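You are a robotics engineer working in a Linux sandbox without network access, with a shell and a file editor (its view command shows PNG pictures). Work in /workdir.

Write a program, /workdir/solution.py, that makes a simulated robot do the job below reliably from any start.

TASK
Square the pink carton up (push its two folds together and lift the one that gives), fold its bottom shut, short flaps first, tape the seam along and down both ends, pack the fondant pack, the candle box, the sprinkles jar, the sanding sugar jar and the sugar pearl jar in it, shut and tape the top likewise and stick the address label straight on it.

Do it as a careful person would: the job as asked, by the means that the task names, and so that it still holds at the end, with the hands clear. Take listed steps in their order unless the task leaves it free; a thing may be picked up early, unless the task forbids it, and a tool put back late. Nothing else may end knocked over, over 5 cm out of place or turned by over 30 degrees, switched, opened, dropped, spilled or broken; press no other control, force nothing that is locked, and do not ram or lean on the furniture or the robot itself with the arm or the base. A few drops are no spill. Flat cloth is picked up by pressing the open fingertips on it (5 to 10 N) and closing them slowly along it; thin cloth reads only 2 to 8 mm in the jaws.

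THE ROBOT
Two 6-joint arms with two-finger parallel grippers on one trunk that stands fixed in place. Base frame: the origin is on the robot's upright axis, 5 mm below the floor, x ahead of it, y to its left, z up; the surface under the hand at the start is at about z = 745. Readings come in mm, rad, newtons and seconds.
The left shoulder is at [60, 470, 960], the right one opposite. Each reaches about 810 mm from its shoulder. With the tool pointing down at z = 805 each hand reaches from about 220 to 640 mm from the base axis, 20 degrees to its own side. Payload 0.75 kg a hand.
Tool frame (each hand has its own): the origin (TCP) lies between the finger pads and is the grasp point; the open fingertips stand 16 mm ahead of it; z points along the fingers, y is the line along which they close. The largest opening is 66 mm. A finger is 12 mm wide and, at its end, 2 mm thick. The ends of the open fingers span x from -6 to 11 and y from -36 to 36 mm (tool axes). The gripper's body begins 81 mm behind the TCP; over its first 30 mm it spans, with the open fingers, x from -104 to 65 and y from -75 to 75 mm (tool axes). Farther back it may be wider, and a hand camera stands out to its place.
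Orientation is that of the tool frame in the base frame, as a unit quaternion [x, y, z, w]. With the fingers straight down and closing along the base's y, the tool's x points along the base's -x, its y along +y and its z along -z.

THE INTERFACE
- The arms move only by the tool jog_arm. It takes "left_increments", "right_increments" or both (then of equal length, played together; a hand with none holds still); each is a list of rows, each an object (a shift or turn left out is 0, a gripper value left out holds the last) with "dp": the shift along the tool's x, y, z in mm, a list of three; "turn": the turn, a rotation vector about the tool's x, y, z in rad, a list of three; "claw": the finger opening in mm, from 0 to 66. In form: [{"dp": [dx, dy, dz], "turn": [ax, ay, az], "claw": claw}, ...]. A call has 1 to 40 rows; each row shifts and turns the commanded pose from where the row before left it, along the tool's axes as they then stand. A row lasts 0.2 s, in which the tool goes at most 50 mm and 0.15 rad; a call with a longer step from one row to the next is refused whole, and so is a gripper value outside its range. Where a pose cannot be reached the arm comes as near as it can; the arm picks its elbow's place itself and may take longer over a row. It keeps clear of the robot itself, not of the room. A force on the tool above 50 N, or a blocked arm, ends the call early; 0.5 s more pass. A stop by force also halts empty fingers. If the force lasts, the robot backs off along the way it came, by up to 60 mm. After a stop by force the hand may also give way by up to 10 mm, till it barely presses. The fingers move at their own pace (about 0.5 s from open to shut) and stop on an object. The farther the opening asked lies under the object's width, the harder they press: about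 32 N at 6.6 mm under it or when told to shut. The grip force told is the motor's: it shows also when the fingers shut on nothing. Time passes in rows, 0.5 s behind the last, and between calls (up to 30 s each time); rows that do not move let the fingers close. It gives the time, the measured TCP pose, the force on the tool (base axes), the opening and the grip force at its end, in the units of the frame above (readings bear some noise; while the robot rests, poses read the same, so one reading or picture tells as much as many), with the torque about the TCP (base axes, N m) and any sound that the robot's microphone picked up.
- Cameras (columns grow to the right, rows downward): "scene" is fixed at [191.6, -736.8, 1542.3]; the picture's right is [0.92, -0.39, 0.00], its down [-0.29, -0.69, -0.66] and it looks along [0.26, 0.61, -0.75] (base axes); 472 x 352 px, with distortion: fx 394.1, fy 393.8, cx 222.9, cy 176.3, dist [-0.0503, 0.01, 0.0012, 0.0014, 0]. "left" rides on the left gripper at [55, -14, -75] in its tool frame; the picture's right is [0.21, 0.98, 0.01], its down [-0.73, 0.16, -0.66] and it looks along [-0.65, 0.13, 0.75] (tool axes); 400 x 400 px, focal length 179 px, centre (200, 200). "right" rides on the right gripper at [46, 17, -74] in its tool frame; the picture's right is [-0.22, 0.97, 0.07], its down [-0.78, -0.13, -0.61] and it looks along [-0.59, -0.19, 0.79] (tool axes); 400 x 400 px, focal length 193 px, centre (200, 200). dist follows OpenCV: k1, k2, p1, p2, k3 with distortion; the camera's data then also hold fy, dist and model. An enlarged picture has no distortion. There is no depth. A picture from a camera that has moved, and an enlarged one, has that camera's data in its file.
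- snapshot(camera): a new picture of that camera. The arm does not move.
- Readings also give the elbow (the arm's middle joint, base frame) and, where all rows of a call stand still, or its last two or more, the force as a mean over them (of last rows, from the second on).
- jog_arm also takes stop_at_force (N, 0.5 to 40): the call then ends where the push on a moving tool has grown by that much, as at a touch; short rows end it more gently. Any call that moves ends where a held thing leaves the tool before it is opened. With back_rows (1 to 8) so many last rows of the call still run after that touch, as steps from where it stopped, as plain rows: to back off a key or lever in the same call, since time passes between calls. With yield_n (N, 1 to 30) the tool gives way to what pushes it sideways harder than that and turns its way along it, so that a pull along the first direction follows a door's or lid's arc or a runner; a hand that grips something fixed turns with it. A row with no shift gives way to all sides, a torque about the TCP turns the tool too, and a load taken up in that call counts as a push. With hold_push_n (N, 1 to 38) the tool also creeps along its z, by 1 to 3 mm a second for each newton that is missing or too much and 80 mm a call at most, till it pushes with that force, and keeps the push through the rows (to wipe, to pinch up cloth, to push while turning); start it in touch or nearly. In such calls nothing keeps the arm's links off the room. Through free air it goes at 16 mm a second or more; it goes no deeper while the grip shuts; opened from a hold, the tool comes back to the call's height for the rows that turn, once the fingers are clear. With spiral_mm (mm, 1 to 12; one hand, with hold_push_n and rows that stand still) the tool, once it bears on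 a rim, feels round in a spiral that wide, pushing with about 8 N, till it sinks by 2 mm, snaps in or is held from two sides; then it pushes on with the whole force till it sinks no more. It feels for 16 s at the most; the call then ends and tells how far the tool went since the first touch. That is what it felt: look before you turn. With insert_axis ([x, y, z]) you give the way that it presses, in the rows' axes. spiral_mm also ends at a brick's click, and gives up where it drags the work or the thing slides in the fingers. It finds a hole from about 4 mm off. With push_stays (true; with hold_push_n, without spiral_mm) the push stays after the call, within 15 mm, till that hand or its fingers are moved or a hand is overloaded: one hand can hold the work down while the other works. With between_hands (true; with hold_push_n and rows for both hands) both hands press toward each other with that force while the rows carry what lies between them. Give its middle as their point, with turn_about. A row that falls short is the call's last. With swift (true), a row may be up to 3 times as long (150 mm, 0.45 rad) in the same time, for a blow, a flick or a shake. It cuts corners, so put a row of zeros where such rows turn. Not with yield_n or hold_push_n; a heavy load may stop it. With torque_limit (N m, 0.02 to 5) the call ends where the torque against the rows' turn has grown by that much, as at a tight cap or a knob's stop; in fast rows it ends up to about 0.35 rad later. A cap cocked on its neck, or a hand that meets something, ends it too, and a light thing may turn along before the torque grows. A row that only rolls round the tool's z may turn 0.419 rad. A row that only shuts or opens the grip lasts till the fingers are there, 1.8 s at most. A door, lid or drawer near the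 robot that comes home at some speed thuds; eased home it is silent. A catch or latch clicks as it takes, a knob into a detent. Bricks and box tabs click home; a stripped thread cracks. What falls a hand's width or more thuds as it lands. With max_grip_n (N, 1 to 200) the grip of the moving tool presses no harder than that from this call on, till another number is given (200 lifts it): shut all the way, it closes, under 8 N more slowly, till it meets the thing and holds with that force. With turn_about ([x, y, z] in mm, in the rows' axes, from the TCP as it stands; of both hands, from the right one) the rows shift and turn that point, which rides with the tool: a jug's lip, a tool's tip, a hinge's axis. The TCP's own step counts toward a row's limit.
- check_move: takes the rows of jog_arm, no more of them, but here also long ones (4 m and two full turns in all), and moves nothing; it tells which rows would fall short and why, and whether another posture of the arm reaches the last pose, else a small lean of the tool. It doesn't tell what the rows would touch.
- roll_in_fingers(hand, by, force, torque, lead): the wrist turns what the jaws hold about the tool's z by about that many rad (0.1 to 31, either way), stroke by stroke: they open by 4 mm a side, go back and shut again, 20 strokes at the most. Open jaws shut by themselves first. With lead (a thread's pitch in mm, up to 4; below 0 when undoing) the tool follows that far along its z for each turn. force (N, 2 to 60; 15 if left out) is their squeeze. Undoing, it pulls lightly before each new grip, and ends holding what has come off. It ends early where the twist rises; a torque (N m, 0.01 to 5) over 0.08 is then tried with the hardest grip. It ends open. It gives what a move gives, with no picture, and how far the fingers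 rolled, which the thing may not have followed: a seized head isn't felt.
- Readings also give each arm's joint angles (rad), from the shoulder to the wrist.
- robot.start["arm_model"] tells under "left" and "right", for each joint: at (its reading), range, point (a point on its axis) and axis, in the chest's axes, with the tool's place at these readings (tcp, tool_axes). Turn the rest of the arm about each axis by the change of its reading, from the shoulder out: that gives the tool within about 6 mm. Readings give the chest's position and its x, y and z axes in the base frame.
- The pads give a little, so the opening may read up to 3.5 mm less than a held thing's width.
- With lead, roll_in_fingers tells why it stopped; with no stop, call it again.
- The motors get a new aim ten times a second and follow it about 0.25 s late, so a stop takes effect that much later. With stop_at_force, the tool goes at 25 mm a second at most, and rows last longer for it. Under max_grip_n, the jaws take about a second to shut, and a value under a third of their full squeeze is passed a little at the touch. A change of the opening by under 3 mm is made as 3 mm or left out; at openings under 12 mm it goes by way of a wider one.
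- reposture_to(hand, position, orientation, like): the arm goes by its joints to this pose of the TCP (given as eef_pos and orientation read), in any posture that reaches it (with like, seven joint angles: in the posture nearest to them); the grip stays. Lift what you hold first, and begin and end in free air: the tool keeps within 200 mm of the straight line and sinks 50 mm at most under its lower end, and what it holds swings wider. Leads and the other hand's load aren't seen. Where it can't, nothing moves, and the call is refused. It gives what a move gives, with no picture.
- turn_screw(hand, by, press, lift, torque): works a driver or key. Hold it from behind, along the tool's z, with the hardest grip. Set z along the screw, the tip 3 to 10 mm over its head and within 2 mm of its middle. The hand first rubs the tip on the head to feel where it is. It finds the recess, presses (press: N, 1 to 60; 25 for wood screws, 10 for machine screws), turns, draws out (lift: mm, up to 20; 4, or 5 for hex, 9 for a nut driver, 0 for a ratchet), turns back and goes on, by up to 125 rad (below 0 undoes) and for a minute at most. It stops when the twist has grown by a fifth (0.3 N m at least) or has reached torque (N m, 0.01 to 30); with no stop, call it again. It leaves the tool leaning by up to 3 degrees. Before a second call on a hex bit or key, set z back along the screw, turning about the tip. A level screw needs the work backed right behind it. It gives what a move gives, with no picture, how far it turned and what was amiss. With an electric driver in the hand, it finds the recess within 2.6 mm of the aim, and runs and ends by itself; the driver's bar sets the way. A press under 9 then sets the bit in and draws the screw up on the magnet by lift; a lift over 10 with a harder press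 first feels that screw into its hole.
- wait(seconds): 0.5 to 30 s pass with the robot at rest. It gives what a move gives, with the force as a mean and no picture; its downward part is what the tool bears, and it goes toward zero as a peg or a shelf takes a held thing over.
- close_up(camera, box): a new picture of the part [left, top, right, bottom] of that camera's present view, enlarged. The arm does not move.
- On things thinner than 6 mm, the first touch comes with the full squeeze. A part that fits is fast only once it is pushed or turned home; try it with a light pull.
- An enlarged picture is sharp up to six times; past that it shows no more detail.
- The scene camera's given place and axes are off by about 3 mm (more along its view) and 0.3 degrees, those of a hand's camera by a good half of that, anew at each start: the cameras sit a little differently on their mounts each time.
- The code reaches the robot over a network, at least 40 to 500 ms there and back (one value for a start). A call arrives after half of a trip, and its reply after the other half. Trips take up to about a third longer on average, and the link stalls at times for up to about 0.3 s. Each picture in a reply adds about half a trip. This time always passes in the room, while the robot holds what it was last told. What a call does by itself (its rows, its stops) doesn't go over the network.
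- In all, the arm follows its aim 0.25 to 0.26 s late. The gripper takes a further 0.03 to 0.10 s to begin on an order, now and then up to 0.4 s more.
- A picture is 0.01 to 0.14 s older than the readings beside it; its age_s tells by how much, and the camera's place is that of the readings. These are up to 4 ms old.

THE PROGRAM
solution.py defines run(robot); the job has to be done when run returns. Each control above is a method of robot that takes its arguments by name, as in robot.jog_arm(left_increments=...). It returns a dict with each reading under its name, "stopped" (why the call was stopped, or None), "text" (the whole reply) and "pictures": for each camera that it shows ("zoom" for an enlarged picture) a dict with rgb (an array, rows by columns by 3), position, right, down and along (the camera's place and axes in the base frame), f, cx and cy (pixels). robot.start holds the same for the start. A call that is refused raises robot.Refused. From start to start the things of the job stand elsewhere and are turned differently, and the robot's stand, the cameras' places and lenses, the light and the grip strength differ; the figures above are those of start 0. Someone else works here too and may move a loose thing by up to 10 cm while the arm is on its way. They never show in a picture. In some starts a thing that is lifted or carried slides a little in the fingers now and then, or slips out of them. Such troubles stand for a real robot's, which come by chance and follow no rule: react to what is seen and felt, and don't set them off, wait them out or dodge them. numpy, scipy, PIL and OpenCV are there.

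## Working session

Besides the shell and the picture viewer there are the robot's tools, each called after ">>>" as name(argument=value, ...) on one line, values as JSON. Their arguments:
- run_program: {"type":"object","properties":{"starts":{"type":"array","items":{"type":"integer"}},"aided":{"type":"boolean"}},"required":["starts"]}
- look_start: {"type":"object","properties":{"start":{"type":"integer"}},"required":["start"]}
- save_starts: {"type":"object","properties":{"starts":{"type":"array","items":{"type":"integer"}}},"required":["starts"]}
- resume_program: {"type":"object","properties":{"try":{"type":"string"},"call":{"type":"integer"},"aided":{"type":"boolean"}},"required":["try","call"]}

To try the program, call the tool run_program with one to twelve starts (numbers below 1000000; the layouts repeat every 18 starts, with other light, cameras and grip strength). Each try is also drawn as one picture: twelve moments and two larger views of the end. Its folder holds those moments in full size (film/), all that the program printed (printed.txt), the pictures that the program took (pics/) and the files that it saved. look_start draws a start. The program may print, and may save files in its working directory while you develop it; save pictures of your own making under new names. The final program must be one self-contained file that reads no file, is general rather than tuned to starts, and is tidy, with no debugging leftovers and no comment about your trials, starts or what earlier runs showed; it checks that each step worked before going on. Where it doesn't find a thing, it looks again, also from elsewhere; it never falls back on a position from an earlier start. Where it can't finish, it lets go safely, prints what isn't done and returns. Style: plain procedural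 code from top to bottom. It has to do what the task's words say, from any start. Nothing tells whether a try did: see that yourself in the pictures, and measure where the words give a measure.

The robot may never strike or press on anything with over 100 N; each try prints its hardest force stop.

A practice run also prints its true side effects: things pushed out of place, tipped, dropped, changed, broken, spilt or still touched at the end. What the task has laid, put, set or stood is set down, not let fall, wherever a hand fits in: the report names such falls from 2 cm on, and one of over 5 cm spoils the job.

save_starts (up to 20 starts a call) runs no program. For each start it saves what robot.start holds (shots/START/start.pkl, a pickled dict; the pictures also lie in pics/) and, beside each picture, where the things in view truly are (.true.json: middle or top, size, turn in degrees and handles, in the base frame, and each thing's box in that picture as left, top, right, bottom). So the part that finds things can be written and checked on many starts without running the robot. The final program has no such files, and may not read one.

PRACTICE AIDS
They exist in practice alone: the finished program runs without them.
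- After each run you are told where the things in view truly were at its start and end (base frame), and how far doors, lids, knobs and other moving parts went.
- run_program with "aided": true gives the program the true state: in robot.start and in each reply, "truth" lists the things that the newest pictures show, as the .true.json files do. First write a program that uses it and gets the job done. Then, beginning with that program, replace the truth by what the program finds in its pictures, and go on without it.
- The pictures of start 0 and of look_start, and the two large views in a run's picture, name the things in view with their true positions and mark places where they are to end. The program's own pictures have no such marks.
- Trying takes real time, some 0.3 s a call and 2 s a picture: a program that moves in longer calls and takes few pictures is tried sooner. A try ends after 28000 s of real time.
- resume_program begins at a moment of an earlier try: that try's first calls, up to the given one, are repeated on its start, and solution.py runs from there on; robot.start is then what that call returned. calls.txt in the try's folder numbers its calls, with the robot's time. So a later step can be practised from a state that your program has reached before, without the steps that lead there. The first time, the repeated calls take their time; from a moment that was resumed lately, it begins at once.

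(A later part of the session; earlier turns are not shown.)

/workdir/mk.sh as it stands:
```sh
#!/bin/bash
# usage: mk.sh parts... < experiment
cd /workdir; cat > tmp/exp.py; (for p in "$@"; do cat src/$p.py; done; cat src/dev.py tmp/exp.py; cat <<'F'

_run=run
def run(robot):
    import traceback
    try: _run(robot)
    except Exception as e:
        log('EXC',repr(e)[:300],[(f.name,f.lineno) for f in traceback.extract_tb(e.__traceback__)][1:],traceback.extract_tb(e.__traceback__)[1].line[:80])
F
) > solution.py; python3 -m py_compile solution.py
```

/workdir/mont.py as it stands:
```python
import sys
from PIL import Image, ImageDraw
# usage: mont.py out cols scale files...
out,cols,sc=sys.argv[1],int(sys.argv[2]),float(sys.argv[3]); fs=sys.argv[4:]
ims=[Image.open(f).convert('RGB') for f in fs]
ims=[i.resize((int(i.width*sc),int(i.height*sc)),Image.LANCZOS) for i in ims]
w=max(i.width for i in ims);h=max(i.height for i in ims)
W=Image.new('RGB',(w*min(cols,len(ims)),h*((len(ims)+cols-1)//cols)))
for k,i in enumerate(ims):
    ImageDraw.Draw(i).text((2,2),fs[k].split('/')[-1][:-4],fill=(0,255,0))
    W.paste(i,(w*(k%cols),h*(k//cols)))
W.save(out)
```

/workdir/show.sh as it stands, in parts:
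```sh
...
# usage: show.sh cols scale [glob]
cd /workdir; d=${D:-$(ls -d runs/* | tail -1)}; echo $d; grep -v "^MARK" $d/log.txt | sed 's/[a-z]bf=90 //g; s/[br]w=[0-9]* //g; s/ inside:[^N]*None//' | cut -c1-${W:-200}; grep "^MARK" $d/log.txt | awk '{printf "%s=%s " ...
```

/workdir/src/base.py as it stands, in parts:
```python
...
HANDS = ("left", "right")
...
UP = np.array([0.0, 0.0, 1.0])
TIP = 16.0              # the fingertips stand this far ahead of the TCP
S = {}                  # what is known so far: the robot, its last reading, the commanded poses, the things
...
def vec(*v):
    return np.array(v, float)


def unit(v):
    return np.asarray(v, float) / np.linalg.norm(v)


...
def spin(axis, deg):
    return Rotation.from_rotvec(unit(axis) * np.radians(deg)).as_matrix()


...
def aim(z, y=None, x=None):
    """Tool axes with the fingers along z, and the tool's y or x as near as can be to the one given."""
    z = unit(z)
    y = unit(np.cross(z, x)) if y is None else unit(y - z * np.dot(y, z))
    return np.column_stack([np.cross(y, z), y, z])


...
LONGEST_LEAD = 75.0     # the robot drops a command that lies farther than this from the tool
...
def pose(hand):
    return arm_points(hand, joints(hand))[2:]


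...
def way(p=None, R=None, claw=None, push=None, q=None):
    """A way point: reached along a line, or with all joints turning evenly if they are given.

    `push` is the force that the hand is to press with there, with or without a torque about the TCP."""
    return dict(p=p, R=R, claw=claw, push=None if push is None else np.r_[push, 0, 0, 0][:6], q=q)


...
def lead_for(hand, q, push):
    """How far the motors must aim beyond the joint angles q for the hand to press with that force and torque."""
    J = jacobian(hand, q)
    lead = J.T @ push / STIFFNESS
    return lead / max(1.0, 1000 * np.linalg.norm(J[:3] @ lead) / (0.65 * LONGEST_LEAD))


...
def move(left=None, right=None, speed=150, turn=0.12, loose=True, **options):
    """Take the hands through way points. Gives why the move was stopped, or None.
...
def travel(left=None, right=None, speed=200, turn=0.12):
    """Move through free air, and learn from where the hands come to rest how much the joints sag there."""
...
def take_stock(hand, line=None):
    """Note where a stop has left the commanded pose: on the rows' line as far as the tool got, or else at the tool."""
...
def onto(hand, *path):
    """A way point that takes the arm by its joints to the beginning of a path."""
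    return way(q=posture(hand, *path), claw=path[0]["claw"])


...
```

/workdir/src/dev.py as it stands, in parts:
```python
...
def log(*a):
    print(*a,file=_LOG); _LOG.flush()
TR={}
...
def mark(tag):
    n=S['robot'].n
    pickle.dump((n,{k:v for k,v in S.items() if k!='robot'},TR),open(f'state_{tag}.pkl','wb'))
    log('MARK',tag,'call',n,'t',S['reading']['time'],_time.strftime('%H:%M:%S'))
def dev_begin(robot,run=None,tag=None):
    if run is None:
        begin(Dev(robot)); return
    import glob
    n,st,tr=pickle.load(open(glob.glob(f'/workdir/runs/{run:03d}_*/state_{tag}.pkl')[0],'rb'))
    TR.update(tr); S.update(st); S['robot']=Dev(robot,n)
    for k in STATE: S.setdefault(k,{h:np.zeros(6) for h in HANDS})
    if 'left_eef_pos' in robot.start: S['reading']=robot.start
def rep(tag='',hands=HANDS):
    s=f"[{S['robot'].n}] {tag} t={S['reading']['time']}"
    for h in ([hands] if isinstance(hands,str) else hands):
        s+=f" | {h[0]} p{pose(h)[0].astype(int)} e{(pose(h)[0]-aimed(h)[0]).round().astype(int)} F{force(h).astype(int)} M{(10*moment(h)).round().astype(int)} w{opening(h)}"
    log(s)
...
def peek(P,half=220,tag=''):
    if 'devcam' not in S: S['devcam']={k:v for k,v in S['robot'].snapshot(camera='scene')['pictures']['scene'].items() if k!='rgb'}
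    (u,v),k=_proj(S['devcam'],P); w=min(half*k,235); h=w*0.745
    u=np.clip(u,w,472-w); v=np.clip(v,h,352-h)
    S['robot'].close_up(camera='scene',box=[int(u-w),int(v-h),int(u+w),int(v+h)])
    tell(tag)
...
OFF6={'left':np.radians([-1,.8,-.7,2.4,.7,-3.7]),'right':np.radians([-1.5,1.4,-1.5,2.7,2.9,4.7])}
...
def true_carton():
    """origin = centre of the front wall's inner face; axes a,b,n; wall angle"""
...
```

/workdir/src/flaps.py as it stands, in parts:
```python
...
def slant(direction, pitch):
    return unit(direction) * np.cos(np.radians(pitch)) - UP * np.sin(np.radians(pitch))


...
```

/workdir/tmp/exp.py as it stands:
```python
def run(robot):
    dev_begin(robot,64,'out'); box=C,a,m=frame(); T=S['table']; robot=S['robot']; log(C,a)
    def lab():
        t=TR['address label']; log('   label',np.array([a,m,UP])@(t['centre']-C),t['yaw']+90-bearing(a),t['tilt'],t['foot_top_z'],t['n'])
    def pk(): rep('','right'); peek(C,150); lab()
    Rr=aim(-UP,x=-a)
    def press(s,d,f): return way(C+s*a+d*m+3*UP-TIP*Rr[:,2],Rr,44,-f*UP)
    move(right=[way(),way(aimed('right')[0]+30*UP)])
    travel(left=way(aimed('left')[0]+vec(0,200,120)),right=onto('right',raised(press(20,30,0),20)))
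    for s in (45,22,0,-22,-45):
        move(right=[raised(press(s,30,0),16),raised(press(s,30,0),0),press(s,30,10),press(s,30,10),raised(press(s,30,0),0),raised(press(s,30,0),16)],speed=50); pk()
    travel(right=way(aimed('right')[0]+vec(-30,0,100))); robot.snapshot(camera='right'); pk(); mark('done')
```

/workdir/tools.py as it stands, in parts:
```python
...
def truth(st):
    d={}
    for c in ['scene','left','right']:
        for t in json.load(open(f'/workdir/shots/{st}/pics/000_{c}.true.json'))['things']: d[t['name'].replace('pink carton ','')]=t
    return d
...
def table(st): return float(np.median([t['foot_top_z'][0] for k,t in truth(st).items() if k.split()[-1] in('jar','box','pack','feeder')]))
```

View /workdir/tmp/a.png

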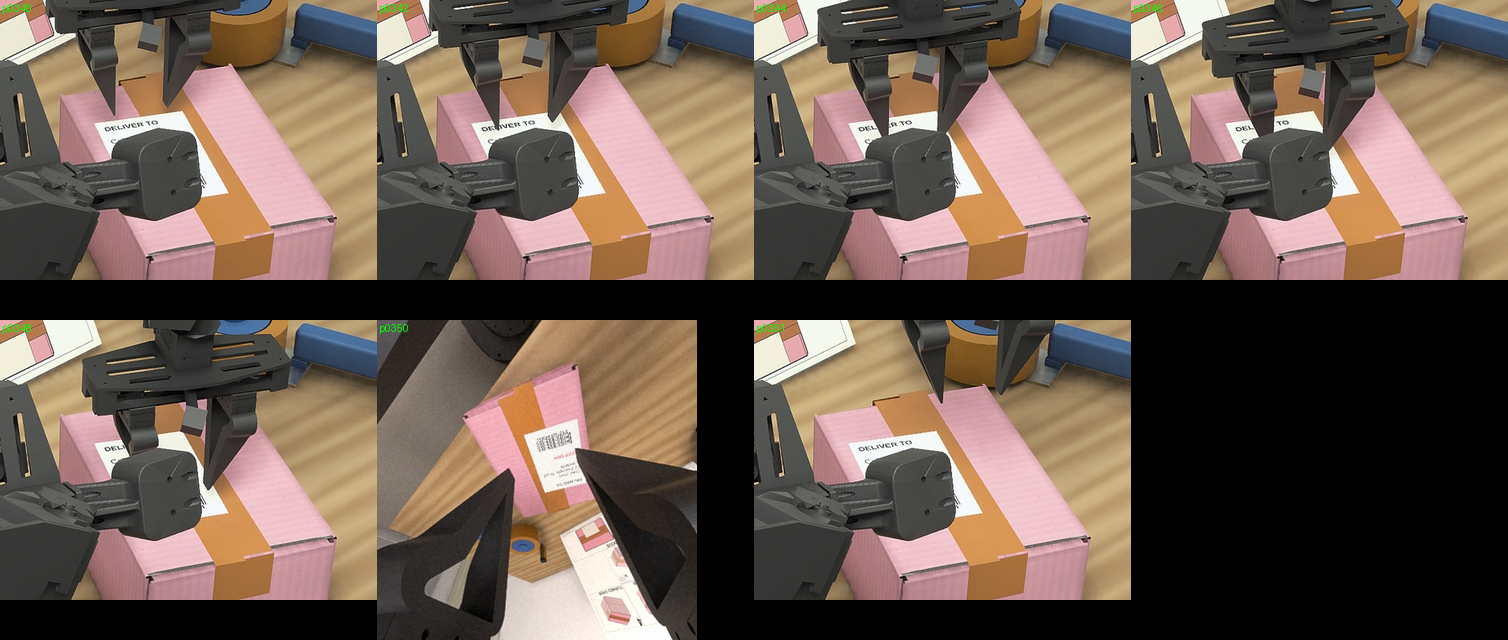

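```bash
cd /workdir && for r in 007 021 023 026; do echo "--- $r"; sed -n '/^def run(robot)/,/^_run=run/p' runs/${r}_start6/solution.py | cut -c1-260; done; cat tmp/flip_splay.py | head -30 | cut -c1-260
```

```text
--- 007
def run(robot):
    dev_begin(robot)
    t=TR['inside']; a=heading(t['yaw']); b=np.cross(UP,a); T=t['top'][2]-78
    C=vec(*t['top'][:2],T)+44.5*b; S.update(C=C,a=a,b=b,T=T); log(C,t['yaw'])
    # goods out of the way
    for name,to in (('sanding sugar jar',(460,350)),('sprinkles jar',(290,340))):
        g=vec(*TR[name]['centre']); R=aim(-UP,y=heading(50)); g[2]=T+50; to=vec(*to,g[2]+2)
        jog({'left':[(g+130*UP,R,66),(g+50*UP,R)]}); jog({'left':[(g,R)]},speed=80); jog({'left':[(g,R,36)]}); rep()
        jog({'left':[(g+100*UP,R),(to+100*UP,R),(to+20*UP,R)]}); jog({'left':[(to,R)]},speed=50); jog({'left':[(to,R,66)]});  jog({'left':[(to+130*UP,R)]})
    RL=aim(-UP+1.0*a+0.3*b,y=b); RR=aim(-UP-1.4*a,x=-b)
    tl=lambda p:p-RL@vec(0,0,16); tr=lambda p:p-RR@vec(0,-34,16)
    jog({'left':[(tl(C-128*a+130*UP),RL,40),(tl(C-128*a+30*UP),RL,40)],'right':[(tr(C+275*a+130*UP),RR,66),(tr(C+275*a+30*UP),RR,66)]})
    for h in HANDS:
        p,R=S['command'][h]
        jog({h:[(p-40*UP,R)]},stop_at_force=8); rep(h)
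    mark('down'); peek(C+60*a+50*UP,300)
    pl=S['command']['left'][0]+UP; pr=S['command']['right'][0]
    jog({'left':[(pl+16*a,RL)],'right':[(pr-35*a,RR)]},speed=40); rep(); peek(C+260*a+20*UP,80)
    last=0
    for d in (15,45,90,115):
        jog({'right':[(pr-35*a+135*((np.cos(t)-1)*a+np.sin(t)*UP),RR) for t in np.radians(np.arange(last+5,d+1,5))]},speed=60); rep(d); peek(C+20*a+70*UP,300); last=d
    mark('up')
    p=S['command']['right'][0]
    jog({'right':[(p+130*a,RR)]},speed=60); rep(); peek(C+20*a+70*UP,300)
    S['robot'].wait(seconds=10); peek(C+20*a+70*UP,300)
--- 021
def run(robot):
    dev_at(robot,18,32,'pinch'); T=S['T']
    peek(vec(430,-120,800),300)
    O,F,th=true_carton(); a,b,n=F.T; d=np.cos(np.radians(th))*a+np.sin(np.radians(th))*n
    G=O+150*d-40*a+1.5*n-b*(125-8)
    R=aim(b,x=a); R0=spin(a,-20)@R
    move(right=[way(vec(330,-330,980)),way(q=posture('right',G-50*R0[:,2]+60*UP,R0),claw=50),way(G-50*R0[:,2])]); rep(); log(S['aim']['right'])
    move(right=way(G),speed=60); rep(); S['robot'].snapshot(camera='right')
    move(right=way(claw=0)); rep(); mark('pinch')
    E=O+125.5*b; last=0
    for deg in (30,60,90):
        move(right=[way(E+spin(a,-t)@(G-E)-b*t*2.4+UP*t*0.15,spin(a,-max(t,20))@R) for t in np.arange(last+10,deg+1,10)],speed=80); last=deg
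        rep(deg,'right'); log(S['aim']['right']); peek(vec(430,-120,850),300)
    mark('held')

_run=run
def run(robot):
    import traceback
    try: _run(robot)
    except Exception as e:
        log('EXC',repr(e)[:300],[(f.name,f.lineno) for f in traceback.extract_tb(e.__traceback__)][1:],traceback.extract_tb(e.__traceback__)[1].line[:80])
--- 023
def run(robot):
    dev_begin(robot,21,'held'); T=S['T']
    p,R=aimed('right'); move(right=way(p-22*UP),speed=60); rep(); peek(vec(430,-80,870),280)
    O,F,th=true_carton(); a,b,n=F.T; d=np.cos(np.radians(th))*a+np.sin(np.radians(th))*n
    Hc=O+150*d-110*a-47*b   # left/back corner at the hinge height
    def geo(th):
        d=np.cos(np.radians(th))*a+np.sin(np.radians(th))*n; return Hc-75*d,np.cross(b,d),d
    def tip(deg,th,r=55,tilt=45):
        H,inw,d=geo(th); t=np.radians(deg); R=aim(np.tan(np.radians(tilt))*inw-UP,y=d if 0 else -d)
        return way(H+r*(np.cos(t)*UP+np.sin(t)*inw)+4*(np.sin(t)*UP-np.cos(t)*inw)-16*R[:,2],R,0)
    w=tip(-25,th); mark('stand')
    move(left=[way(vec(400,200,1020),claw=0),way(q=posture('left',w['p'],w['R']))]); log(S['aim']['left'])
    for deg in (20,45,70,90):
        move(left=[tip(deg-10,th),tip(deg,th)],speed=50); rep(deg); peek(vec(430,-80,870),280)
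    move(left=[tip(x,th) for x in (60,30,0)],speed=80); peek(vec(430,-80,870),280)

_run=run
def run(robot):
    import traceback
    try: _run(robot)
    except Exception as e:
        log('EXC',repr(e)[:300],[(f.name,f.lineno) for f in traceback.extract_tb(e.__traceback__)][1:],traceback.extract_tb(e.__traceback__)[1].line[:80])
--- 026
def run(robot):
    dev_begin(robot,23,'stand'); T=S['T']
    O,F,th=true_carton(); a,b,n=F.T; d=np.cos(np.radians(th))*a+np.sin(np.radians(th))*n
    a=unit(a*vec(1,1,0)); Hc=O+150*d-110*a-47*b; H=Hc-48*n; H[2]=T+172
    def tip(deg,r=55,tilt=55,back=0):
        t=np.radians(deg); R=aim(np.tan(np.radians(tilt))*a-UP,y=-n)
        return way(H-back*a+r*(np.cos(t)*UP+np.sin(t)*a)+4*(np.sin(t)*UP-np.cos(t)*a)-16*R[:,2],R,66)
    w=tip(0,back=75)
    move(left=[way(vec(400,200,1020),claw=66),way(q=posture('left',w['p'],w['R']))])
    for deg in (0,15,30,50,70,90,110):
        move(left=[tip(deg-10),tip(deg)],speed=50); rep(deg); peek(vec(430,-100,870),280); mark(f'in{deg}')
    move(left=[tip(x) for x in (90,60,30,0)]+[tip(0,back=60)],speed=80); peek(vec(430,-100,870),280)

_run=run
def run(robot):
    import traceback
    try: _run(robot)
    except Exception as e:
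        log('EXC',repr(e)[:300],[(f.name,f.lineno) for f in traceback.extract_tb(e.__traceback__)][1:],traceback.extract_tb(e.__traceback__)[1].line[:80])
def run(robot):
    dev_begin(robot,44,'returned'); T=S['T']; robot=S['robot']
    C,a,m=frame(); K=C-66*UP; W=vec(410,-185,0)
    def hold(h,t,tilt,z,gap=0,f=0):
        pitch=tilt*(45 if h=='left' else 8)
        Q=spin(m,-t); e=-SIDE[h]*m; R=Q@aim(e*np.cos(np.radians(pitch))-UP*np.sin(np.radians(pitch)),x=a if h=='left' else UP); k=K+(W-K)*t/180
        return way(vec(k[0],k[1],z)-(78+gap)*e-TIP*R[:,2],R,0 if h=='left' else 66,push=f*e)
    w={h:[hold(h,0,1,K[2],40),hold(h,0,1,K[2]),hold(h,0,1,K[2],0,10),hold(h,0,0,T+200,0,10)]+[hold(h,t,0,T+200,0,10) for t in range(30,181,30)]+[hold(h,180,-1,T+110,0,10),hold(h,180,-1,T+66,0,10)] for h in HANDS}
    travel(**{h:onto(h,hold(h,0,1,K[2]+80,70),*w[h]) for h in HANDS}); travel(**{h:w[h][0] for h in HANDS})
    for i,j in ((1,4),(4,10),(10,12)):
        log(move(**{h:w[h][i:j] for h in HANDS},speed=80,turn=.1)); rep(); peek((K+W+K[2]*UP)/2,280)
    move(**{h:[hold(h,180,-1,T+70),hold(h,180,-1,T+90,60)] for h in HANDS}); peek(W+850*UP,200); mark('upright')
    travel(**{h:way(aimed(h)[0]+120*UP) for h in HANDS})
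    for kind in ('long','short'):
        C,a,m=frame()
        def drag(h,t,f=0,r=48):
            o,half,dz=(SIDE[h]*m,75,0) if kind=='long' else (-SIDE[h]*a,110,-3.5)
            R=aim(-UP-(m-.4*a if h=='left' else -.6*m),x=-UP); s,c=np.sin(np.radians(t)),np.cos(np.radians(t))
            return way(C+(half+r*s-4*c)*o+(dz+r*c+3*s)*UP-TIP*R[:,2],R,0,push=f*(c*o-s*UP))
        w={h:[drag(h,*k) for k in ((-40,0,70),(-10,1,55),(30,3),(60,5),(80,6),(100,8))] for h in HANDS}
        travel(**{h:onto(h,dict(w[h][0],p=w[h][0]['p']+45*UP),*w[h]) for h in HANDS}); travel(**{h:w[h][0] for h in HANDS}); rep(); peek(C,220)
        log(move(**w,speed=60)); rep(); peek(C,220)
        move(**{h:[drag(h,60),way(drag(h,60)['p']+70*UP)] for h in HANDS},speed=80); peek(C,220); mark(kind)
```

```bash
cd /workdir && cat tmp/cal.py | cut -c1-240; python3 -c "
from tools import *
for s in range(18):
    t=truth(s); c=t['pink carton']; print(s,c['centre'],c['yaw'],c['size'],table(s))
"; python3 mont.py tmp/a.png 6 0.66 shots/{0..17}/pics/000_scene.png
```

```text
import sys; sys.path.insert(0,'/workdir')
from tools import *
np.set_printoptions(precision=1)
def chroma(rgb):
    f=cv2.GaussianBlur(rgb.astype(np.float32),(0,0),0.7)+8; l=np.log(f)
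    return np.dstack([l[...,0]-l[...,1],l[...,2]-l[...,1]]),f.mean(2)
def samp(im,uv): return cv2.remap(im,uv[...,0].astype(np.float32),uv[...,1].astype(np.float32),cv2.INTER_LINEAR,borderValue=np.nan)
res=[];ims=[]
for run in ('016_start6','016_start9','016_start24'):
    R=recs(run); TT={}
    for n in sorted(R):
        r=R[n][3]
        if 'left_eef_pos' in r: rd=r
        if R[n][1]!='snapshot': continue
        h=R[n][2]['camera']; c=pic(run,n,R)
        for t in r['truth']: TT[t['name'].replace('pink carton ','')]=t
        for m in range(n,n+26):
            if m in R and R[m][1]=='snapshot' and R[m][2]['camera']==h:
                for t in R[m][3]['truth']: TT[t['name'].replace('pink carton ','')]=t
        pv=np.array(TT['back wall']['pivot']); a=heading(bearing(pv-TT['left wall']['centre'])); b=np.cross(UP,a); T=pv[2]-8.5; C=vec(*pv[:2],T)-260*a
        P=lambda s,t_: C+s*a+t_*b+UP*(6+5*min((s+110)/150,1))
        pts=[];nn=[]
        for s in np.linspace(-100,30,12):
            for g in(1,-1): pts.append(P(s,g*124)-2*UP); nn.append(g*b)
        for s in np.linspace(50,250,18):
            for g in(1,-1): pts.append(P(s,g*125.5)); nn.append(g*b)
        for t_ in np.r_[np.linspace(-118,-60,6),np.linspace(-42,42,8),np.linspace(60,118,6)]:
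            i=3*(abs(t_)>50); pts+= [P(-110+i,t_)-1*UP,P(260-i,t_)-1*UP]; nn+=[-a,a]
        pts=np.array(pts);nn=np.array(nn)
        ch,L=chroma(c['rgb'])
        inn=np.array([P(s,t_) for s in np.linspace(-70,220,12) for t_ in np.linspace(-90,90,8)]); uv=proj(c,inn)[None]
        v=samp(ch,uv)[0]; l=samp(L,uv)[0]; ok=np.isfinite(l)&(l>90); col=np.median(v[ok],0); l0=np.median(l[ok])
        dist=np.linalg.norm(ch-col,axis=2).astype(np.float32); dist=np.minimum(dist,0.35)
        dark=cv2.dilate((L<0.45*l0).astype(np.uint8),np.ones((3,3))); dark=cv2.dilate(cv2.morphologyEx(dark,cv2.MORPH_OPEN,np.ones((9,9))),np.ones((5,5)))>0; dist[dark]=np.nan
        p=np.array(rd[h+'_eef_pos']);Rm=Rotation.from_quat(rd[h+'_orientation']).as_matrix(); q=np.delete(np.array(rd[h+'_joint angles']),2)
        def cam(x):
            Q=rotmat(np.radians(x[3:])); d=dict(c); d['position']=p+x[:3]+Q@(c['position']-p)
            for k in('right','down','along'): d[k]=Q@c[k]
            return d
        x=np.zeros(6)
        for w in (30,20,10,5,4):
            uv=proj(cam(x),pts); tg=proj(cam(x),pts+np.cross(UP,nn))-uv; d=proj(cam(x),pts+nn)-uv; tg/=np.linalg.norm(tg,axis=1)[:,None]; d-=tg*(d*tg).sum(1)[:,None]; d/=np.linalg.norm(d,axis=1)[:,None]
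            s=np.arange(-w,w+.1,.25); pr=samp(dist,uv[:,None]+s[None,:,None]*d[:,None]); g=pr[:,8:]-pr[:,:-8]; ok=np.isfinite(g).mean(1)>0.6; g=np.nan_to_num(g); k=g.argmax(1); ok&=g.max(1)>0.08
            tgt=(uv+s[k+4][:,None]*d)[ok]
            f=lambda x:np.r_[((proj(cam(x),pts[ok])-tgt)*d[ok]).sum(1),x[:3]/(3*max(1,30/w)),x[3:]/8]
            o=least_squares(f,x,loss='soft_l1' if w>8 else 'cauchy',f_scale=w/8); x=o.x
        sd=np.sqrt(np.diag(np.linalg.inv(o.jac.T@o.jac)))
        res.append((run,h,n,q,p,Rm,x,o.jac.T@o.jac,R[n][4][h]))
        if 0: print(h[0],n,ok.sum(),'q',q,'dp',x[:3],'rot tool',Rm.T@x[3:],'sd',sd[:3].max().round(1),'dq',np.degrees(np.linalg.solve(jacobian(h,q),np.r_[x[:3]/1000,np.radians(x[3:])])),np.median(abs(o.fun)).round(2))
pickle.dump(res,open('tmp/cal.pkl','wb'))

for run in ('016_start6','016_start9','016_start24'):
  for h in HANDS:
    rs=[r for r in res if r[0]==run and r[1]==h]
    def J(r): return jacobian(h,r[3])*np.r_[[1000*np.pi/180]*3,[1]*3][:,None]
    def Jr(r): j=J(r).copy(); j[:3]=0; return j
    def Tl(r): Z=np.zeros((3,3)); return np.block([[r[5],Z],[Z,r[5]]])
    for name,M in (('none',lambda r:np.zeros((6,1))),('joints',J),('tool',Tl),('base',lambda r:np.eye(6)),('joints+base shift',lambda r:np.c_[J(r),np.eye(6)[:,:3]])):
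        Ms=[M(r) for r in rs]; W=[np.linalg.cholesky(np.linalg.inv(np.linalg.inv(r[7])*0.2+np.diag([1,1,1,.1,.1,.1]))).T for r in rs]
        f=lambda x:np.concatenate([w@(m@x-r[6]) for w,m,r in zip(W,Ms,rs)])
        o=least_squares(f,np.zeros(Ms[0].shape[1]),loss='soft_l1'); e=np.array([m@o.x-r[6] for m,r in zip(Ms,rs)])
        print(run,h,name,o.x,'cost',round(o.cost),'med',np.median(abs(e),0))
    if run=='016_start9': 
        for r in rs: print('   ',r[3],r[6])Traceback (most recent call last):
  File "<string>", line 4, in <module>
    t=truth(s); c=t['pink carton']; print(s,c['centre'],c['yaw'],c['size'],table(s))
                  ~^^^^^^^^^^^^^^^
KeyError: 'pink carton'
```

View /workdir/tmp/a.png

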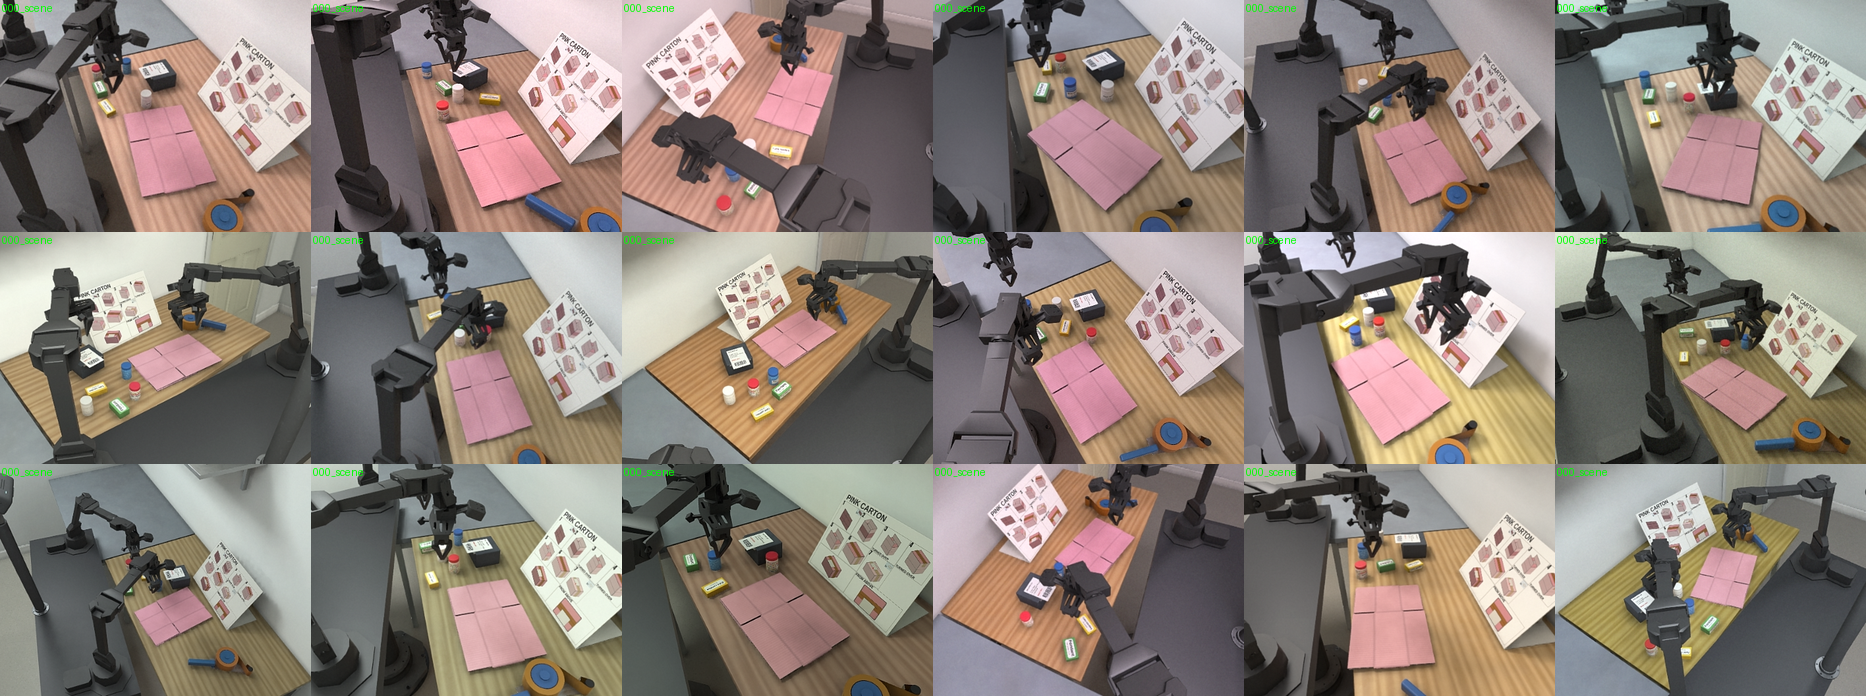

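```bash
cd /workdir && cat tmp/lay.py | cut -c1-220; python3 tmp/lay.py
```

```text
import sys; sys.path.insert(0,'/workdir')
from tools import *
ims=[]
for st in range(18):
    t=truth(st); s=start(st); T=table(st)
    O=vec(0,0,T); u=vec(0,-1,0); v=vec(1,0,0); sc=3.6
    im=rect(s['pictures']['scene'],O,u,v,(-480,850),(100,880),sc,0)
    for h in HANDS:
        b=rect(s['pictures'][h],O,u,v,(-480,850),(100,880),sc,0); k=(im.max(2)<75)&(b.max(2)>75); im[k]=b[k]
    px=lambda P:(int((480-P[1])/sc),int((880-P[0])/sc))
    def box(c,yaw,L,W,col):
        a=heading(yaw);m=np.cross(UP,a); cv2.polylines(im,[np.array([px(vec(*c)+i*L/2*a+j*W/2*m) for i,j in((1,1),(1,-1),(-1,-1),(-1,1))])],True,col,1)
    if 'label feeder' in t: box(t['label feeder']['centre'],t['label feeder']['yaw'],120,118,(0,255,255))
    if 'address label' in t: box(t['address label']['centre'],t['address label']['yaw'],76,114,(0,255,255))
    box((390,-60,0),-15,226,156,(0,255,0))
    for x in (200,300): cv2.line(im,px((x,100)),px((x,-200)),(255,255,0),1)
    cv2.putText(im,str(st),(3,15),0,.6,(255,0,0),2); ims.append(im)
out(np.vstack([np.hstack((ims+[ims[0]*0]*2)[i:i+4]) for i in range(0,20,4)]))
```

View /workdir/tmp/a.png

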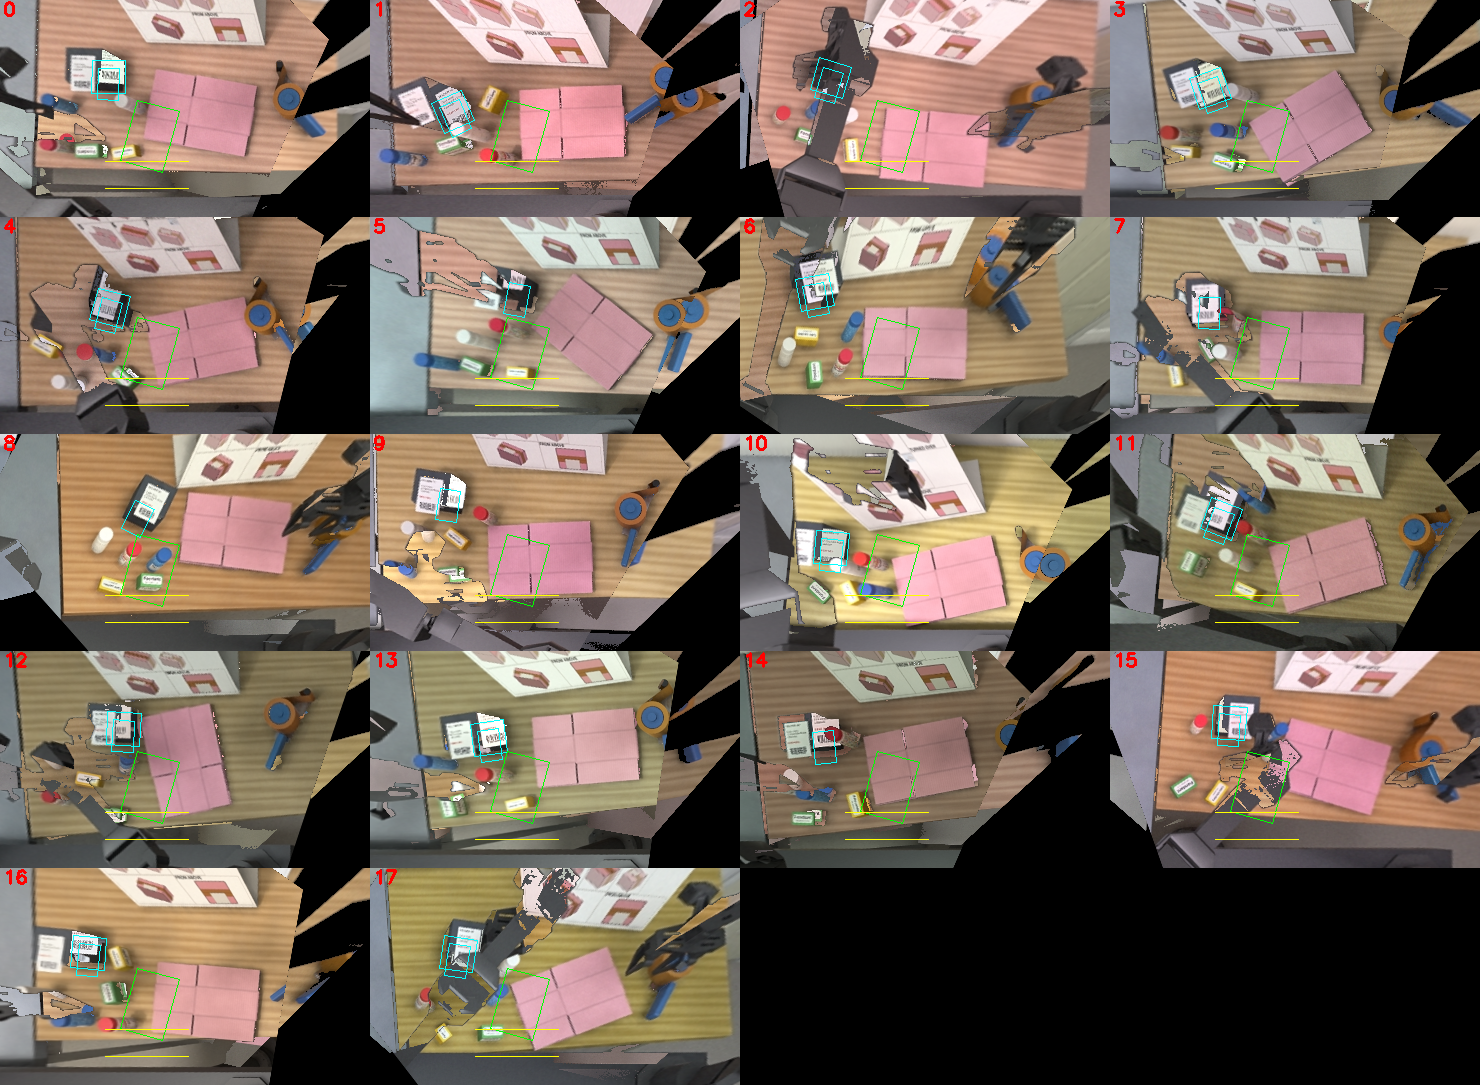

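```bash
cd /workdir && for r in 007 021 026 027; do echo "--- $r"; grep -h "TRUE\|MARK" runs/${r}_start6/log.txt | sed 's/[a-z]tf=[-0-9]* //g; s/ inside:[^N]*None//; s/ pe gun.*//; s/[br]w=[0-9]* //g' | cut -c1-130; done; sed -n '/^def run(robot)/,/^_run=run/p' runs/027_start6/solution.py | cut -c1-240 | head -24; grep -v "TRUE\|MARK" runs/007_start6/log.txt | tail -9 | cut -c1-220; cat runs/009_start6/log.txt | sed 's/[a-z][tb]f=[-0-9]* //g; s/ inside:[^N]*None//; s/ pe gun.*//' | cut -c1-200 | head -12
```

```text
--- 007
MARK down call 17 t 38.0 11:10:10
[19]  TRUE bbf=0 lbf=0 rbf=-0 lw=2 carton:[432 -75 740] y-91 t0
[21]  TRUE bbf=0 fbf=0 lbf=0 lw=2 carton:[436 -58 740] y-92 t0
[23]  TRUE bbf=0 lbf=0 rbf=-0 lw=2 carton:[437 -57 748] y-92 t4
[25]  TRUE bbf=0 lbf=0 rbf=-0 lw=2 carton:[449 -46 766] y-91 t14
[27]  TRUE bbf=0 lbf=0 rbf=-0 lw=86 carton:[453 -60 740] y-91 t0
[29]  TRUE bbf=0 lbf=0 rbf=-0 lw=106 carton:[456 -65 740] y-91 t0
MARK up call 29 t 49.0 11:10:24
[31]  TRUE bbf=0 lbf=0 rbf=-0 lw=63 carton:[439 -69 740] y-92 t0
[33]  TRUE bbf=0 lbf=0 rbf=-0 lw=63 carton:[439 -69 740] y-92 t0
--- 021
[33]  TRUE bbf=0 rbf=-0 lw=48 carton:[442 -69 740] y-86 t0
MARK pinch call 37 t 68.0 11:38:30
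[39]  TRUE bbf=-2 fbf=-0 lbf=0 rbf=-0 lw=52 carton:[392 -91 799] y-89 t29
[41]  TRUE bbf=-2 fbf=-0 lbf=0 rbf=-0 lw=56 carton:[ 351 -100  850] y-88 t59
[43]  TRUE bbf=-2 fbf=-0 lbf=0 rbf=-0 lw=56 carton:[336 -99 881] y-86 t89
MARK held call 43 t 74.9 11:38:40
--- 026
[48]  TRUE bbf=1 fbf=-0 lbf=4 rbf=-0 lw=82 carton:[ 316 -161  869] y-85 t91
MARK in0 call 48 t 86.1 11:44:18
[50]  TRUE bbf=1 fbf=-0 lbf=6 rbf=-0 lw=90 carton:[ 317 -184  870] y-85 t91
MARK in15 call 50 t 87.5 11:44:20
[52]  TRUE bbf=1 fbf=-0 lbf=14 rbf=-0 lw=91 carton:[ 319 -188  868] y-85 t91
MARK in30 call 52 t 88.9 11:44:23
[54]  TRUE bbf=1 fbf=-0 lbf=24 rbf=-0 lw=92 carton:[ 322 -194  868] y-86 t91
MARK in50 call 54 t 90.3 11:44:25
[56]  TRUE bbf=-1 fbf=-0 lbf=30 rbf=-0 lw=93 carton:[ 327 -200  865] y-88 t90
MARK in70 call 56 t 91.7 11:44:28
[58]  TRUE bbf=-1 fbf=-0 lbf=44 rbf=-0 lw=92 carton:[ 328 -199  865] y-88 t90
MARK in90 call 58 t 93.2 11:44:30
[60]  TRUE bbf=-1 fbf=-0 lbf=73 rbf=-0 lw=87 carton:[ 326 -184  865] y-88 t90
MARK in110 call 60 t 94.6 11:44:32
[62]  TRUE bbf=-0 fbf=-2 lbf=40 rbf=-0 lw=84 carton:[ 319 -170  865] y-86 t90
--- 027
[63]  TRUE bbf=-0 fbf=-1 lbf=40 rbf=-0 lw=84 carton:[ 317 -167  865] y-87 t90
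[67]  TRUE bbf=-0 fbf=-3 lbf=44 rbf=3 lw=83 carton:[314 -10 865] y-80 t90
MARK mid call 67 t 110.8 11:46:25
[69]  TRUE bbf=-2 fbf=-5 lbf=74 rbf=59 lw=86 carton:[321  -3 865] y-80 t90
[71]  TRUE bbf=-2 fbf=-2 lbf=44 rbf=29 lw=84 carton:[317   2 865] y-79 t90
MARK out90 call 71 t 115.7 11:46:31
[73]  TRUE bbf=-2 fbf=-4 lbf=101 rbf=88 lw=87 carton:[316  -8 865] y-80 t90
[75]  TRUE bbf=-1 fbf=-2 lbf=56 rbf=45 lw=86 carton:[315  -6 865] y-78 t90
MARK out120 call 75 t 121.1 11:46:37
[77]  TRUE bbf=0 fbf=-3 lbf=109 rbf=105 lw=87 carton:[315 -10 865] y-80 t90
[79]  TRUE bbf=-0 fbf=-2 lbf=59 rbf=57 lw=87 carton:[315  -7 865] y-79 t90
MARK out150 call 79 t 127.7 11:46:44
[81]  TRUE bbf=1 fbf=-4 lbf=116 rbf=104 lw=92 carton:[310 -16 865] y-80 t90
[83]  TRUE bbf=-1 fbf=-2 lbf=70 rbf=60 lw=87 carton:[313  -8 865] y-78 t90
MARK out175 call 83 t 134.6 11:46:51
def run(robot):
    dev_begin(robot,26,'in110'); T=S['T']
    p,R=aimed('left'); move(left=way(p+vec(0,60,90))); 
    p,R=aimed('right'); move(right=[way(claw=30),way(p+60*UP-60*vec(0,1,0)),way(p+60*UP-220*vec(0,1,0),claw=66)])
    peek(vec(430,-150,870),280)
    O,F,th=true_carton(); a,b,n=F.T; d=np.cos(np.radians(th))*a+np.sin(np.radians(th))*n
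    M=O+75*d-47*b; a=unit(a*vec(1,1,0)); M[2]=T+172; S['M']=M; S['a']=a
    def tip(h,deg,r=50,back=0,claw=50):
        g=SIDE[h]; H=M-g*(110+back)*a; t=np.radians(deg); R=aim(np.tan(np.radians(np.interp(deg,[0,45,90,150],[45,35,15,0])))*a*g-UP,x=a*g)
        return way(H+r*(np.cos(t)*UP+np.sin(t)*a*g)+7*(np.sin(t)*UP-np.cos(t)*a*g)-16*R[:,2],R,claw)
    w={'left':tip('left',10),'right':tip('right',0,back=20)}
    move(**{h:way(q=posture(h,w[h]['p'],w[h]['R']),claw=50) for h in HANDS})
    move(left=tip('left',45),right=tip('right',10),speed=50)
    M[:2]=(385,-10); move(left=tip('left',45),right=tip('right',10),speed=80); peek(vec(400,-30,870),280); mark('mid')
    for deg in (90,120,150,175):
        move(**{h:[tip(h,x) for x in np.linspace(50,deg,6)] for h in HANDS},speed=80); rep(deg); peek(vec(400,-30,870),280)
        move(**{h:[tip(h,x) for x in np.linspace(deg,30,6)] for h in HANDS},speed=80); peek(vec(400,-30,870),280); mark(f'out{deg}')

_run=run
def run(robot):
    import traceback
    try: _run(robot)
    except Exception as e:
        log('EXC',repr(e)[:300],[(f.name,f.lineno) for f in traceback.extract_tb(e.__traceback__)][1:],traceback.extract_tb(e.__traceback__)[1].line[:80])
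  [16] stopped in row 2 (left hand): the force on the tool changed by as much as was asked; the commanded pose now lies on the row's line, as far along as the tool got
[16] left t=35.6 | l p[431.3  68.8 755.5] e[0.7 4.5 0. ] F[-2.   1.3  0.4] w39.8 | r p[ 423.4 -339.   809.7] e[-3.4  4.   3.7] F[ 2.1  0.2 -1. ] w65.9
[17] right t=38.0 | l p[431.3  68.8 755.5] e[0.7 4.5 0. ] F[-1.7  1.9 -0.1] w39.8 | r p[ 422.  -338.7  773.5] e[-4.8  4.3  7.5] F[-5.7 -0.9  4.9] w65.9
[20]  t=40.2 | l p[435.2  60.  758.2] e[ 4.9 11.7  1.7] F[-8.1 11.3  6.6] w39.9 | r p[ 428.5 -315.2  772.5] e[ 1.1 -7.2  6.5] F[ 0.8 -7.3  2.9] w65.9
[22] 15 t=41.8 | l p[436.6  60.8 758.1] e[ 6.3 12.5  1.6] F[-8.5 10.8  6.3] w39.9 | r p[ 429.4 -313.2  798.1] e[ 1.9 -9.8 -2.8] F[ 6.  -6.8 -7.5] w65.9
[24] 45 t=44.1 | l p[446.6  70.8 758. ] e[16.3 22.5  1.5] F[-7.  14.7  8.3] w39.6 | r p[ 434.7 -293.4  858.5] e[  6.6 -24.9  -2.9] F[ -0.9 -12.9  -2.5] w65.9
[26] 90 t=46.9 | l p[443.6  67.2 757. ] e[13.3 18.9  0.5] F[-4.8 10.2  5.5] w39.8 | r p[ 434.3 -178.4  917.4] e[ 4.5 -5.4 16.4] F[-5.3 -4.7 10.8] w64.5
[28] 115 t=49.0 | l p[445.   65.7 761. ] e[14.7 17.4  4.5] F[-4.4 13.1  7.1] w40.0 | r p[ 446.7 -130.9  911.5] e[ 15.9 -14.9  23.2] F[ -4.3 -11.1  14.9] w64.3
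[30]  t=52.2 | l p[432.   54.5 759.4] e[1.7 6.2 2.9] F[-4.9  4.7  4.6] w40.0 | r p[ 425.2 -242.9  888.4] e[-3.3  3.1  0.1] F[ 7.5  2.3 -4.4] w65.9
[16]  t=35.0 | l p[437.7  47.2 779.9] e[7.  2.2 6.4] F[-6.2  5.8  5.8] w65.9 | r p[ 424.9 -337.6  771.8] e[-1.9  5.4  3.8] F[-5.6  0.7  4.1] w65.9
[17]  t=36.7 | l p[443.1  19.7 779.4] e[13.   7.7  7.9] F[-6.4  8.9  5.4] w65.9 | r p[ 428.  -306.1  770. ] e[0.6 1.9 2. ] F[ 2.6 -1.9  0.9] w65.9
[18]  t=40.4 | l p[440.3  16.8 778.9] e[10.2  4.8  7.4] F[-6.4  8.5  4.7] w65.9 | r p[ 423.4 -240.6  877.5] e[-5.2 -0.1 -7.4] F[ 0.4 -0.4 -5.8] w65.9
[20]  TRUE bw=178 lw=2 carton:[429 -74 783] y-94 t23
[21]  t=44.7 | l p[474.6  47.9 778.2] e[44.5 35.9  6.7] F[-2.5 19.  11.1] w65.9 | r p[ 460.4 -182.2  902.7] e[ 30.  -44.1   4.3] F[ -8.  -26.7  11.8] w65.9
[22]  TRUE bw=178 lw=2 carton:[461 -37 794] y-95 t29
MARK up call 22 t 44.7 11:15:00
[ 463.2 -149.4  920.8]
[23]  t=46.9 | l p[476.7  49.4 778.5] e[46.6 37.4  7. ] F[-2.1 17.2  8.3] w65.9 | r p[ 476.8 -195.   877.6] e[ 14.  -22.8   5.2] F[ -8.7 -15.3   9.3] w65.9
[25] left off TRUE bw=178 lw=2 carton:[442 -14 783] y-89 t23
[25]  t=49.6 | l p[435.1 211.  973.1] e[ 1.5 -1.   1.6] F[ 5.9 -2.  -3.5] w65.9 | r p[ 458.5 -168.8  873.7] e[-4.3  3.4  1.3] F[-6.4 -1.7  3.3] w65.9
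  [26] right hand out of reach, approached as far as the arm can: row 16 (row 16: the arm is stretched; short by 12.0 mm and 0.035 rad)
```

```bash
cd /workdir && ls runs/007_start6/state* ; cat > tmp/open.py <<'E'
def run(robot):
    global LONGEST_LEAD
    dev_begin(robot); S['robot'].n=14; S['offset']=OFF6; [take_stock(h) for h in HANDS]
    peek(vec(430,-150,760),300); O,F,th=true_carton(); a,b,n=F.T; T=738.5; C=vec(*O[:2],T); a=unit(a*vec(1,1,0)); b=np.cross(UP,a)
    RL=aim(slant(spin(UP,15)@a,42),y=b); RR=aim(slant(-a,PITCH),x=-b)
    L=lambda s,z,f=0,d=0: way(C+s*a+z*UP-RL@vec(6,0,TIP),RL,40,f*a-d*UP)
    Rr=lambda s,z,f=0,d=0: way(C+s*a+z*UP-RR@vec(0,-34,TIP),RR,66,np.r_[-f*a-d*UP,np.cross(RR@vec(0,-.034,.016),-f*a)])
    def pk(tag): rep(tag); peek(C+80*a+50*UP,230); t=TR.get('left wall'); log('   wall',t['now'],t['n'],TR['back wall']['now'],'tips',[np.array([a,b,UP])@(pose(h)[0]+pose(h)[1]@v-C) for h,v in zip(HANDS,(vec(6,0,16),vec(0,-34,16)))])
    travel(left=[onto('left',L(-128,100)),L(-128,20)],right=[onto('right',Rr(275,100)),Rr(275,20)])
    move(left=L(-128,0,0,4),right=Rr(275,0,0,4),speed=30); pk('down')
    move(left=L(-114,0,0,3),right=Rr(262,HT),speed=30); pk('at'); mark('at')
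    move(left=L(-114,0,6,3),right=Rr(260,HT,6),speed=30)
    for f in (6,10,14,18,22):
        move(left=[L(-114,0,f,3)]*3,right=[Rr(259,HT+25,f)]*3,speed=30); pk(f)
E
sed -i 's/(0.65 \* LONGEST_LEAD)/(0.85 * LONGEST_LEAD)/' src/base.py
(echo "PITCH=60;HT=2"; cat tmp/open.py) | ./mk.sh base flaps goods tape
```

```text
runs/007_start6/state_down.pkl
runs/007_start6/state_up.pkl
```

>>> resume_program(try="007_start6", call=14, aided=true)

```text
start 6: the program ran to its end; ended at 48 s after 18 calls; force stops 0; side effects: order carton right is still touched; order carton back is still touched; order carton left is still touched; picture: runs/066_start6/film.png
truly, at the start (base frame, mm): pink carton middle [432.0, -75.0, 740.0], turned -91.0 degrees; fondant pack middle [306.0, 216.0, 754.0], turned 5.0 degrees; pink carton inside top [387.0, -74.0, 817.0], turned -91.0 degrees; candle box middle [445.0, 245.0, 751.0], turned 86.0 degrees; sprinkles jar middle [333.0, 128.0, 772.0], turned -109.0 degrees; sanding sugar jar middle [458.0, 92.0, 772.0], turned 113.0 degrees; sugar pearl jar middle [368.0, 320.0, 772.0], turned 46.0 degrees; address label middle [582.0, 206.0, 813.0], turned -80.0 degrees; pink carton left bottom flap middle [348.0, -38.0, 747.0], turned to 0.0 degrees (shut 90.0, open 0.0); pink carton front bottom flap middle [343.0, -73.0, 740.0], turned to 0.0 degrees (shut 90.0, open 0.0); pink carton back bottom flap middle [339.0, -223.0, 749.0], turned to 0.0 degrees (shut 90.0, open 0.0); pink carton left wall middle [433.0, -40.0, 747.0], turned to 2.0 degrees (shut 90.0, open 0.0); pink carton back wall middle [428.0, -225.0, 749.0], turned to 178.0 degrees (shut 90.0, open 0.0); pink carton left top flap middle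 [518.0, -42.0, 747.0], turned to 0.0 degrees (shut 90.0, open 0.0); pink carton front top flap middle [521.0, -78.0, 740.0], turned to 0.0 degrees (shut 90.0, open 0.0); label feeder middle [608.0, 210.0, 776.0], turned -80.0 degrees
truly, at the end (base frame, mm): pink carton middle [429.0, -72.0, 740.0], turned -92.0 degrees; fondant pack middle [306.0, 216.0, 754.0], turned 5.0 degrees; pink carton inside top [384.0, -70.0, 817.0], turned -92.0 degrees; candle box middle [445.0, 245.0, 751.0], turned 86.0 degrees; sprinkles jar middle [292.0, 340.0, 772.0], turned -108.0 degrees; sanding sugar jar middle [462.0, 351.0, 772.0], turned 113.0 degrees; sugar pearl jar middle [368.0, 320.0, 772.0], turned 46.0 degrees; address label middle [582.0, 206.0, 813.0], turned -80.0 degrees; pink carton right wall middle [423.0, -255.0, 756.0], turned to 11.9 degrees (shut 90.0, open 0.0); pink carton left wall middle [430.0, -35.0, 759.0], turned to 11.9 degrees (shut 90.0, open 0.0); pink carton back wall middle [424.0, -218.0, 775.0], turned to 168.1 degrees (shut 90.0, open 0.0); pink carton right top flap middle [508.0, -258.0, 756.0], turned to -0.0 degrees (shut 90.0, open 0.0); pink carton right bottom flap middle [338.0, -253.0, 756.0], turned to -0.0 degrees (shut 90.0, open 0.0); pink carton left top flap middle [515.0, -37.0, 759.0], turned to -0.0 degrees (shut 90.0, open 0.0); pink carton left bottom flap middle [345.0, -32.0, 759.0], turned to -0.0 degrees (shut 90.0, open 0.0); pink carton back top flap middle [513.0, -221.0, 775.0], turned to 0.0 degrees (shut 90.0, open 0.0)
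truly, parts that move: pink carton left bottom flap turns from 90 (shut) to 0 (open) degrees: 0 at the start, 0 to 0 on the way, -0 at the end; pink carton front bottom flap turns from 90 (shut) to 0 (open) degrees: 0 at the start, 0 to 0 on the way, 0 at the end; pink carton back bottom flap turns from 90 (shut) to 0 (open) degrees: 0 at the start, 0 to 0 on the way, 0 at the end; pink carton left wall turns from 90 (shut) to 0 (open) degrees: 2 at the start, 2 to 11.9 on the way, 11.9 at the end; pink carton back wall turns from 90 (shut) to 0 (open) degrees: 178 at the start, 168.1 to 178 on the way, 168.1 at the end; pink carton left top flap turns from 90 (shut) to 0 (open) degrees: 0 at the start, 0 to 0 on the way, -0 at the end; pink carton front top flap turns from 90 (shut) to 0 (open) degrees: 0 at the start, 0 to 0 on the way, 0 at the end; pink carton back top flap turns from 90 (shut) to 0 (open) degrees: 0 at the start, 0 to 0 on the way, 0 at the end
```

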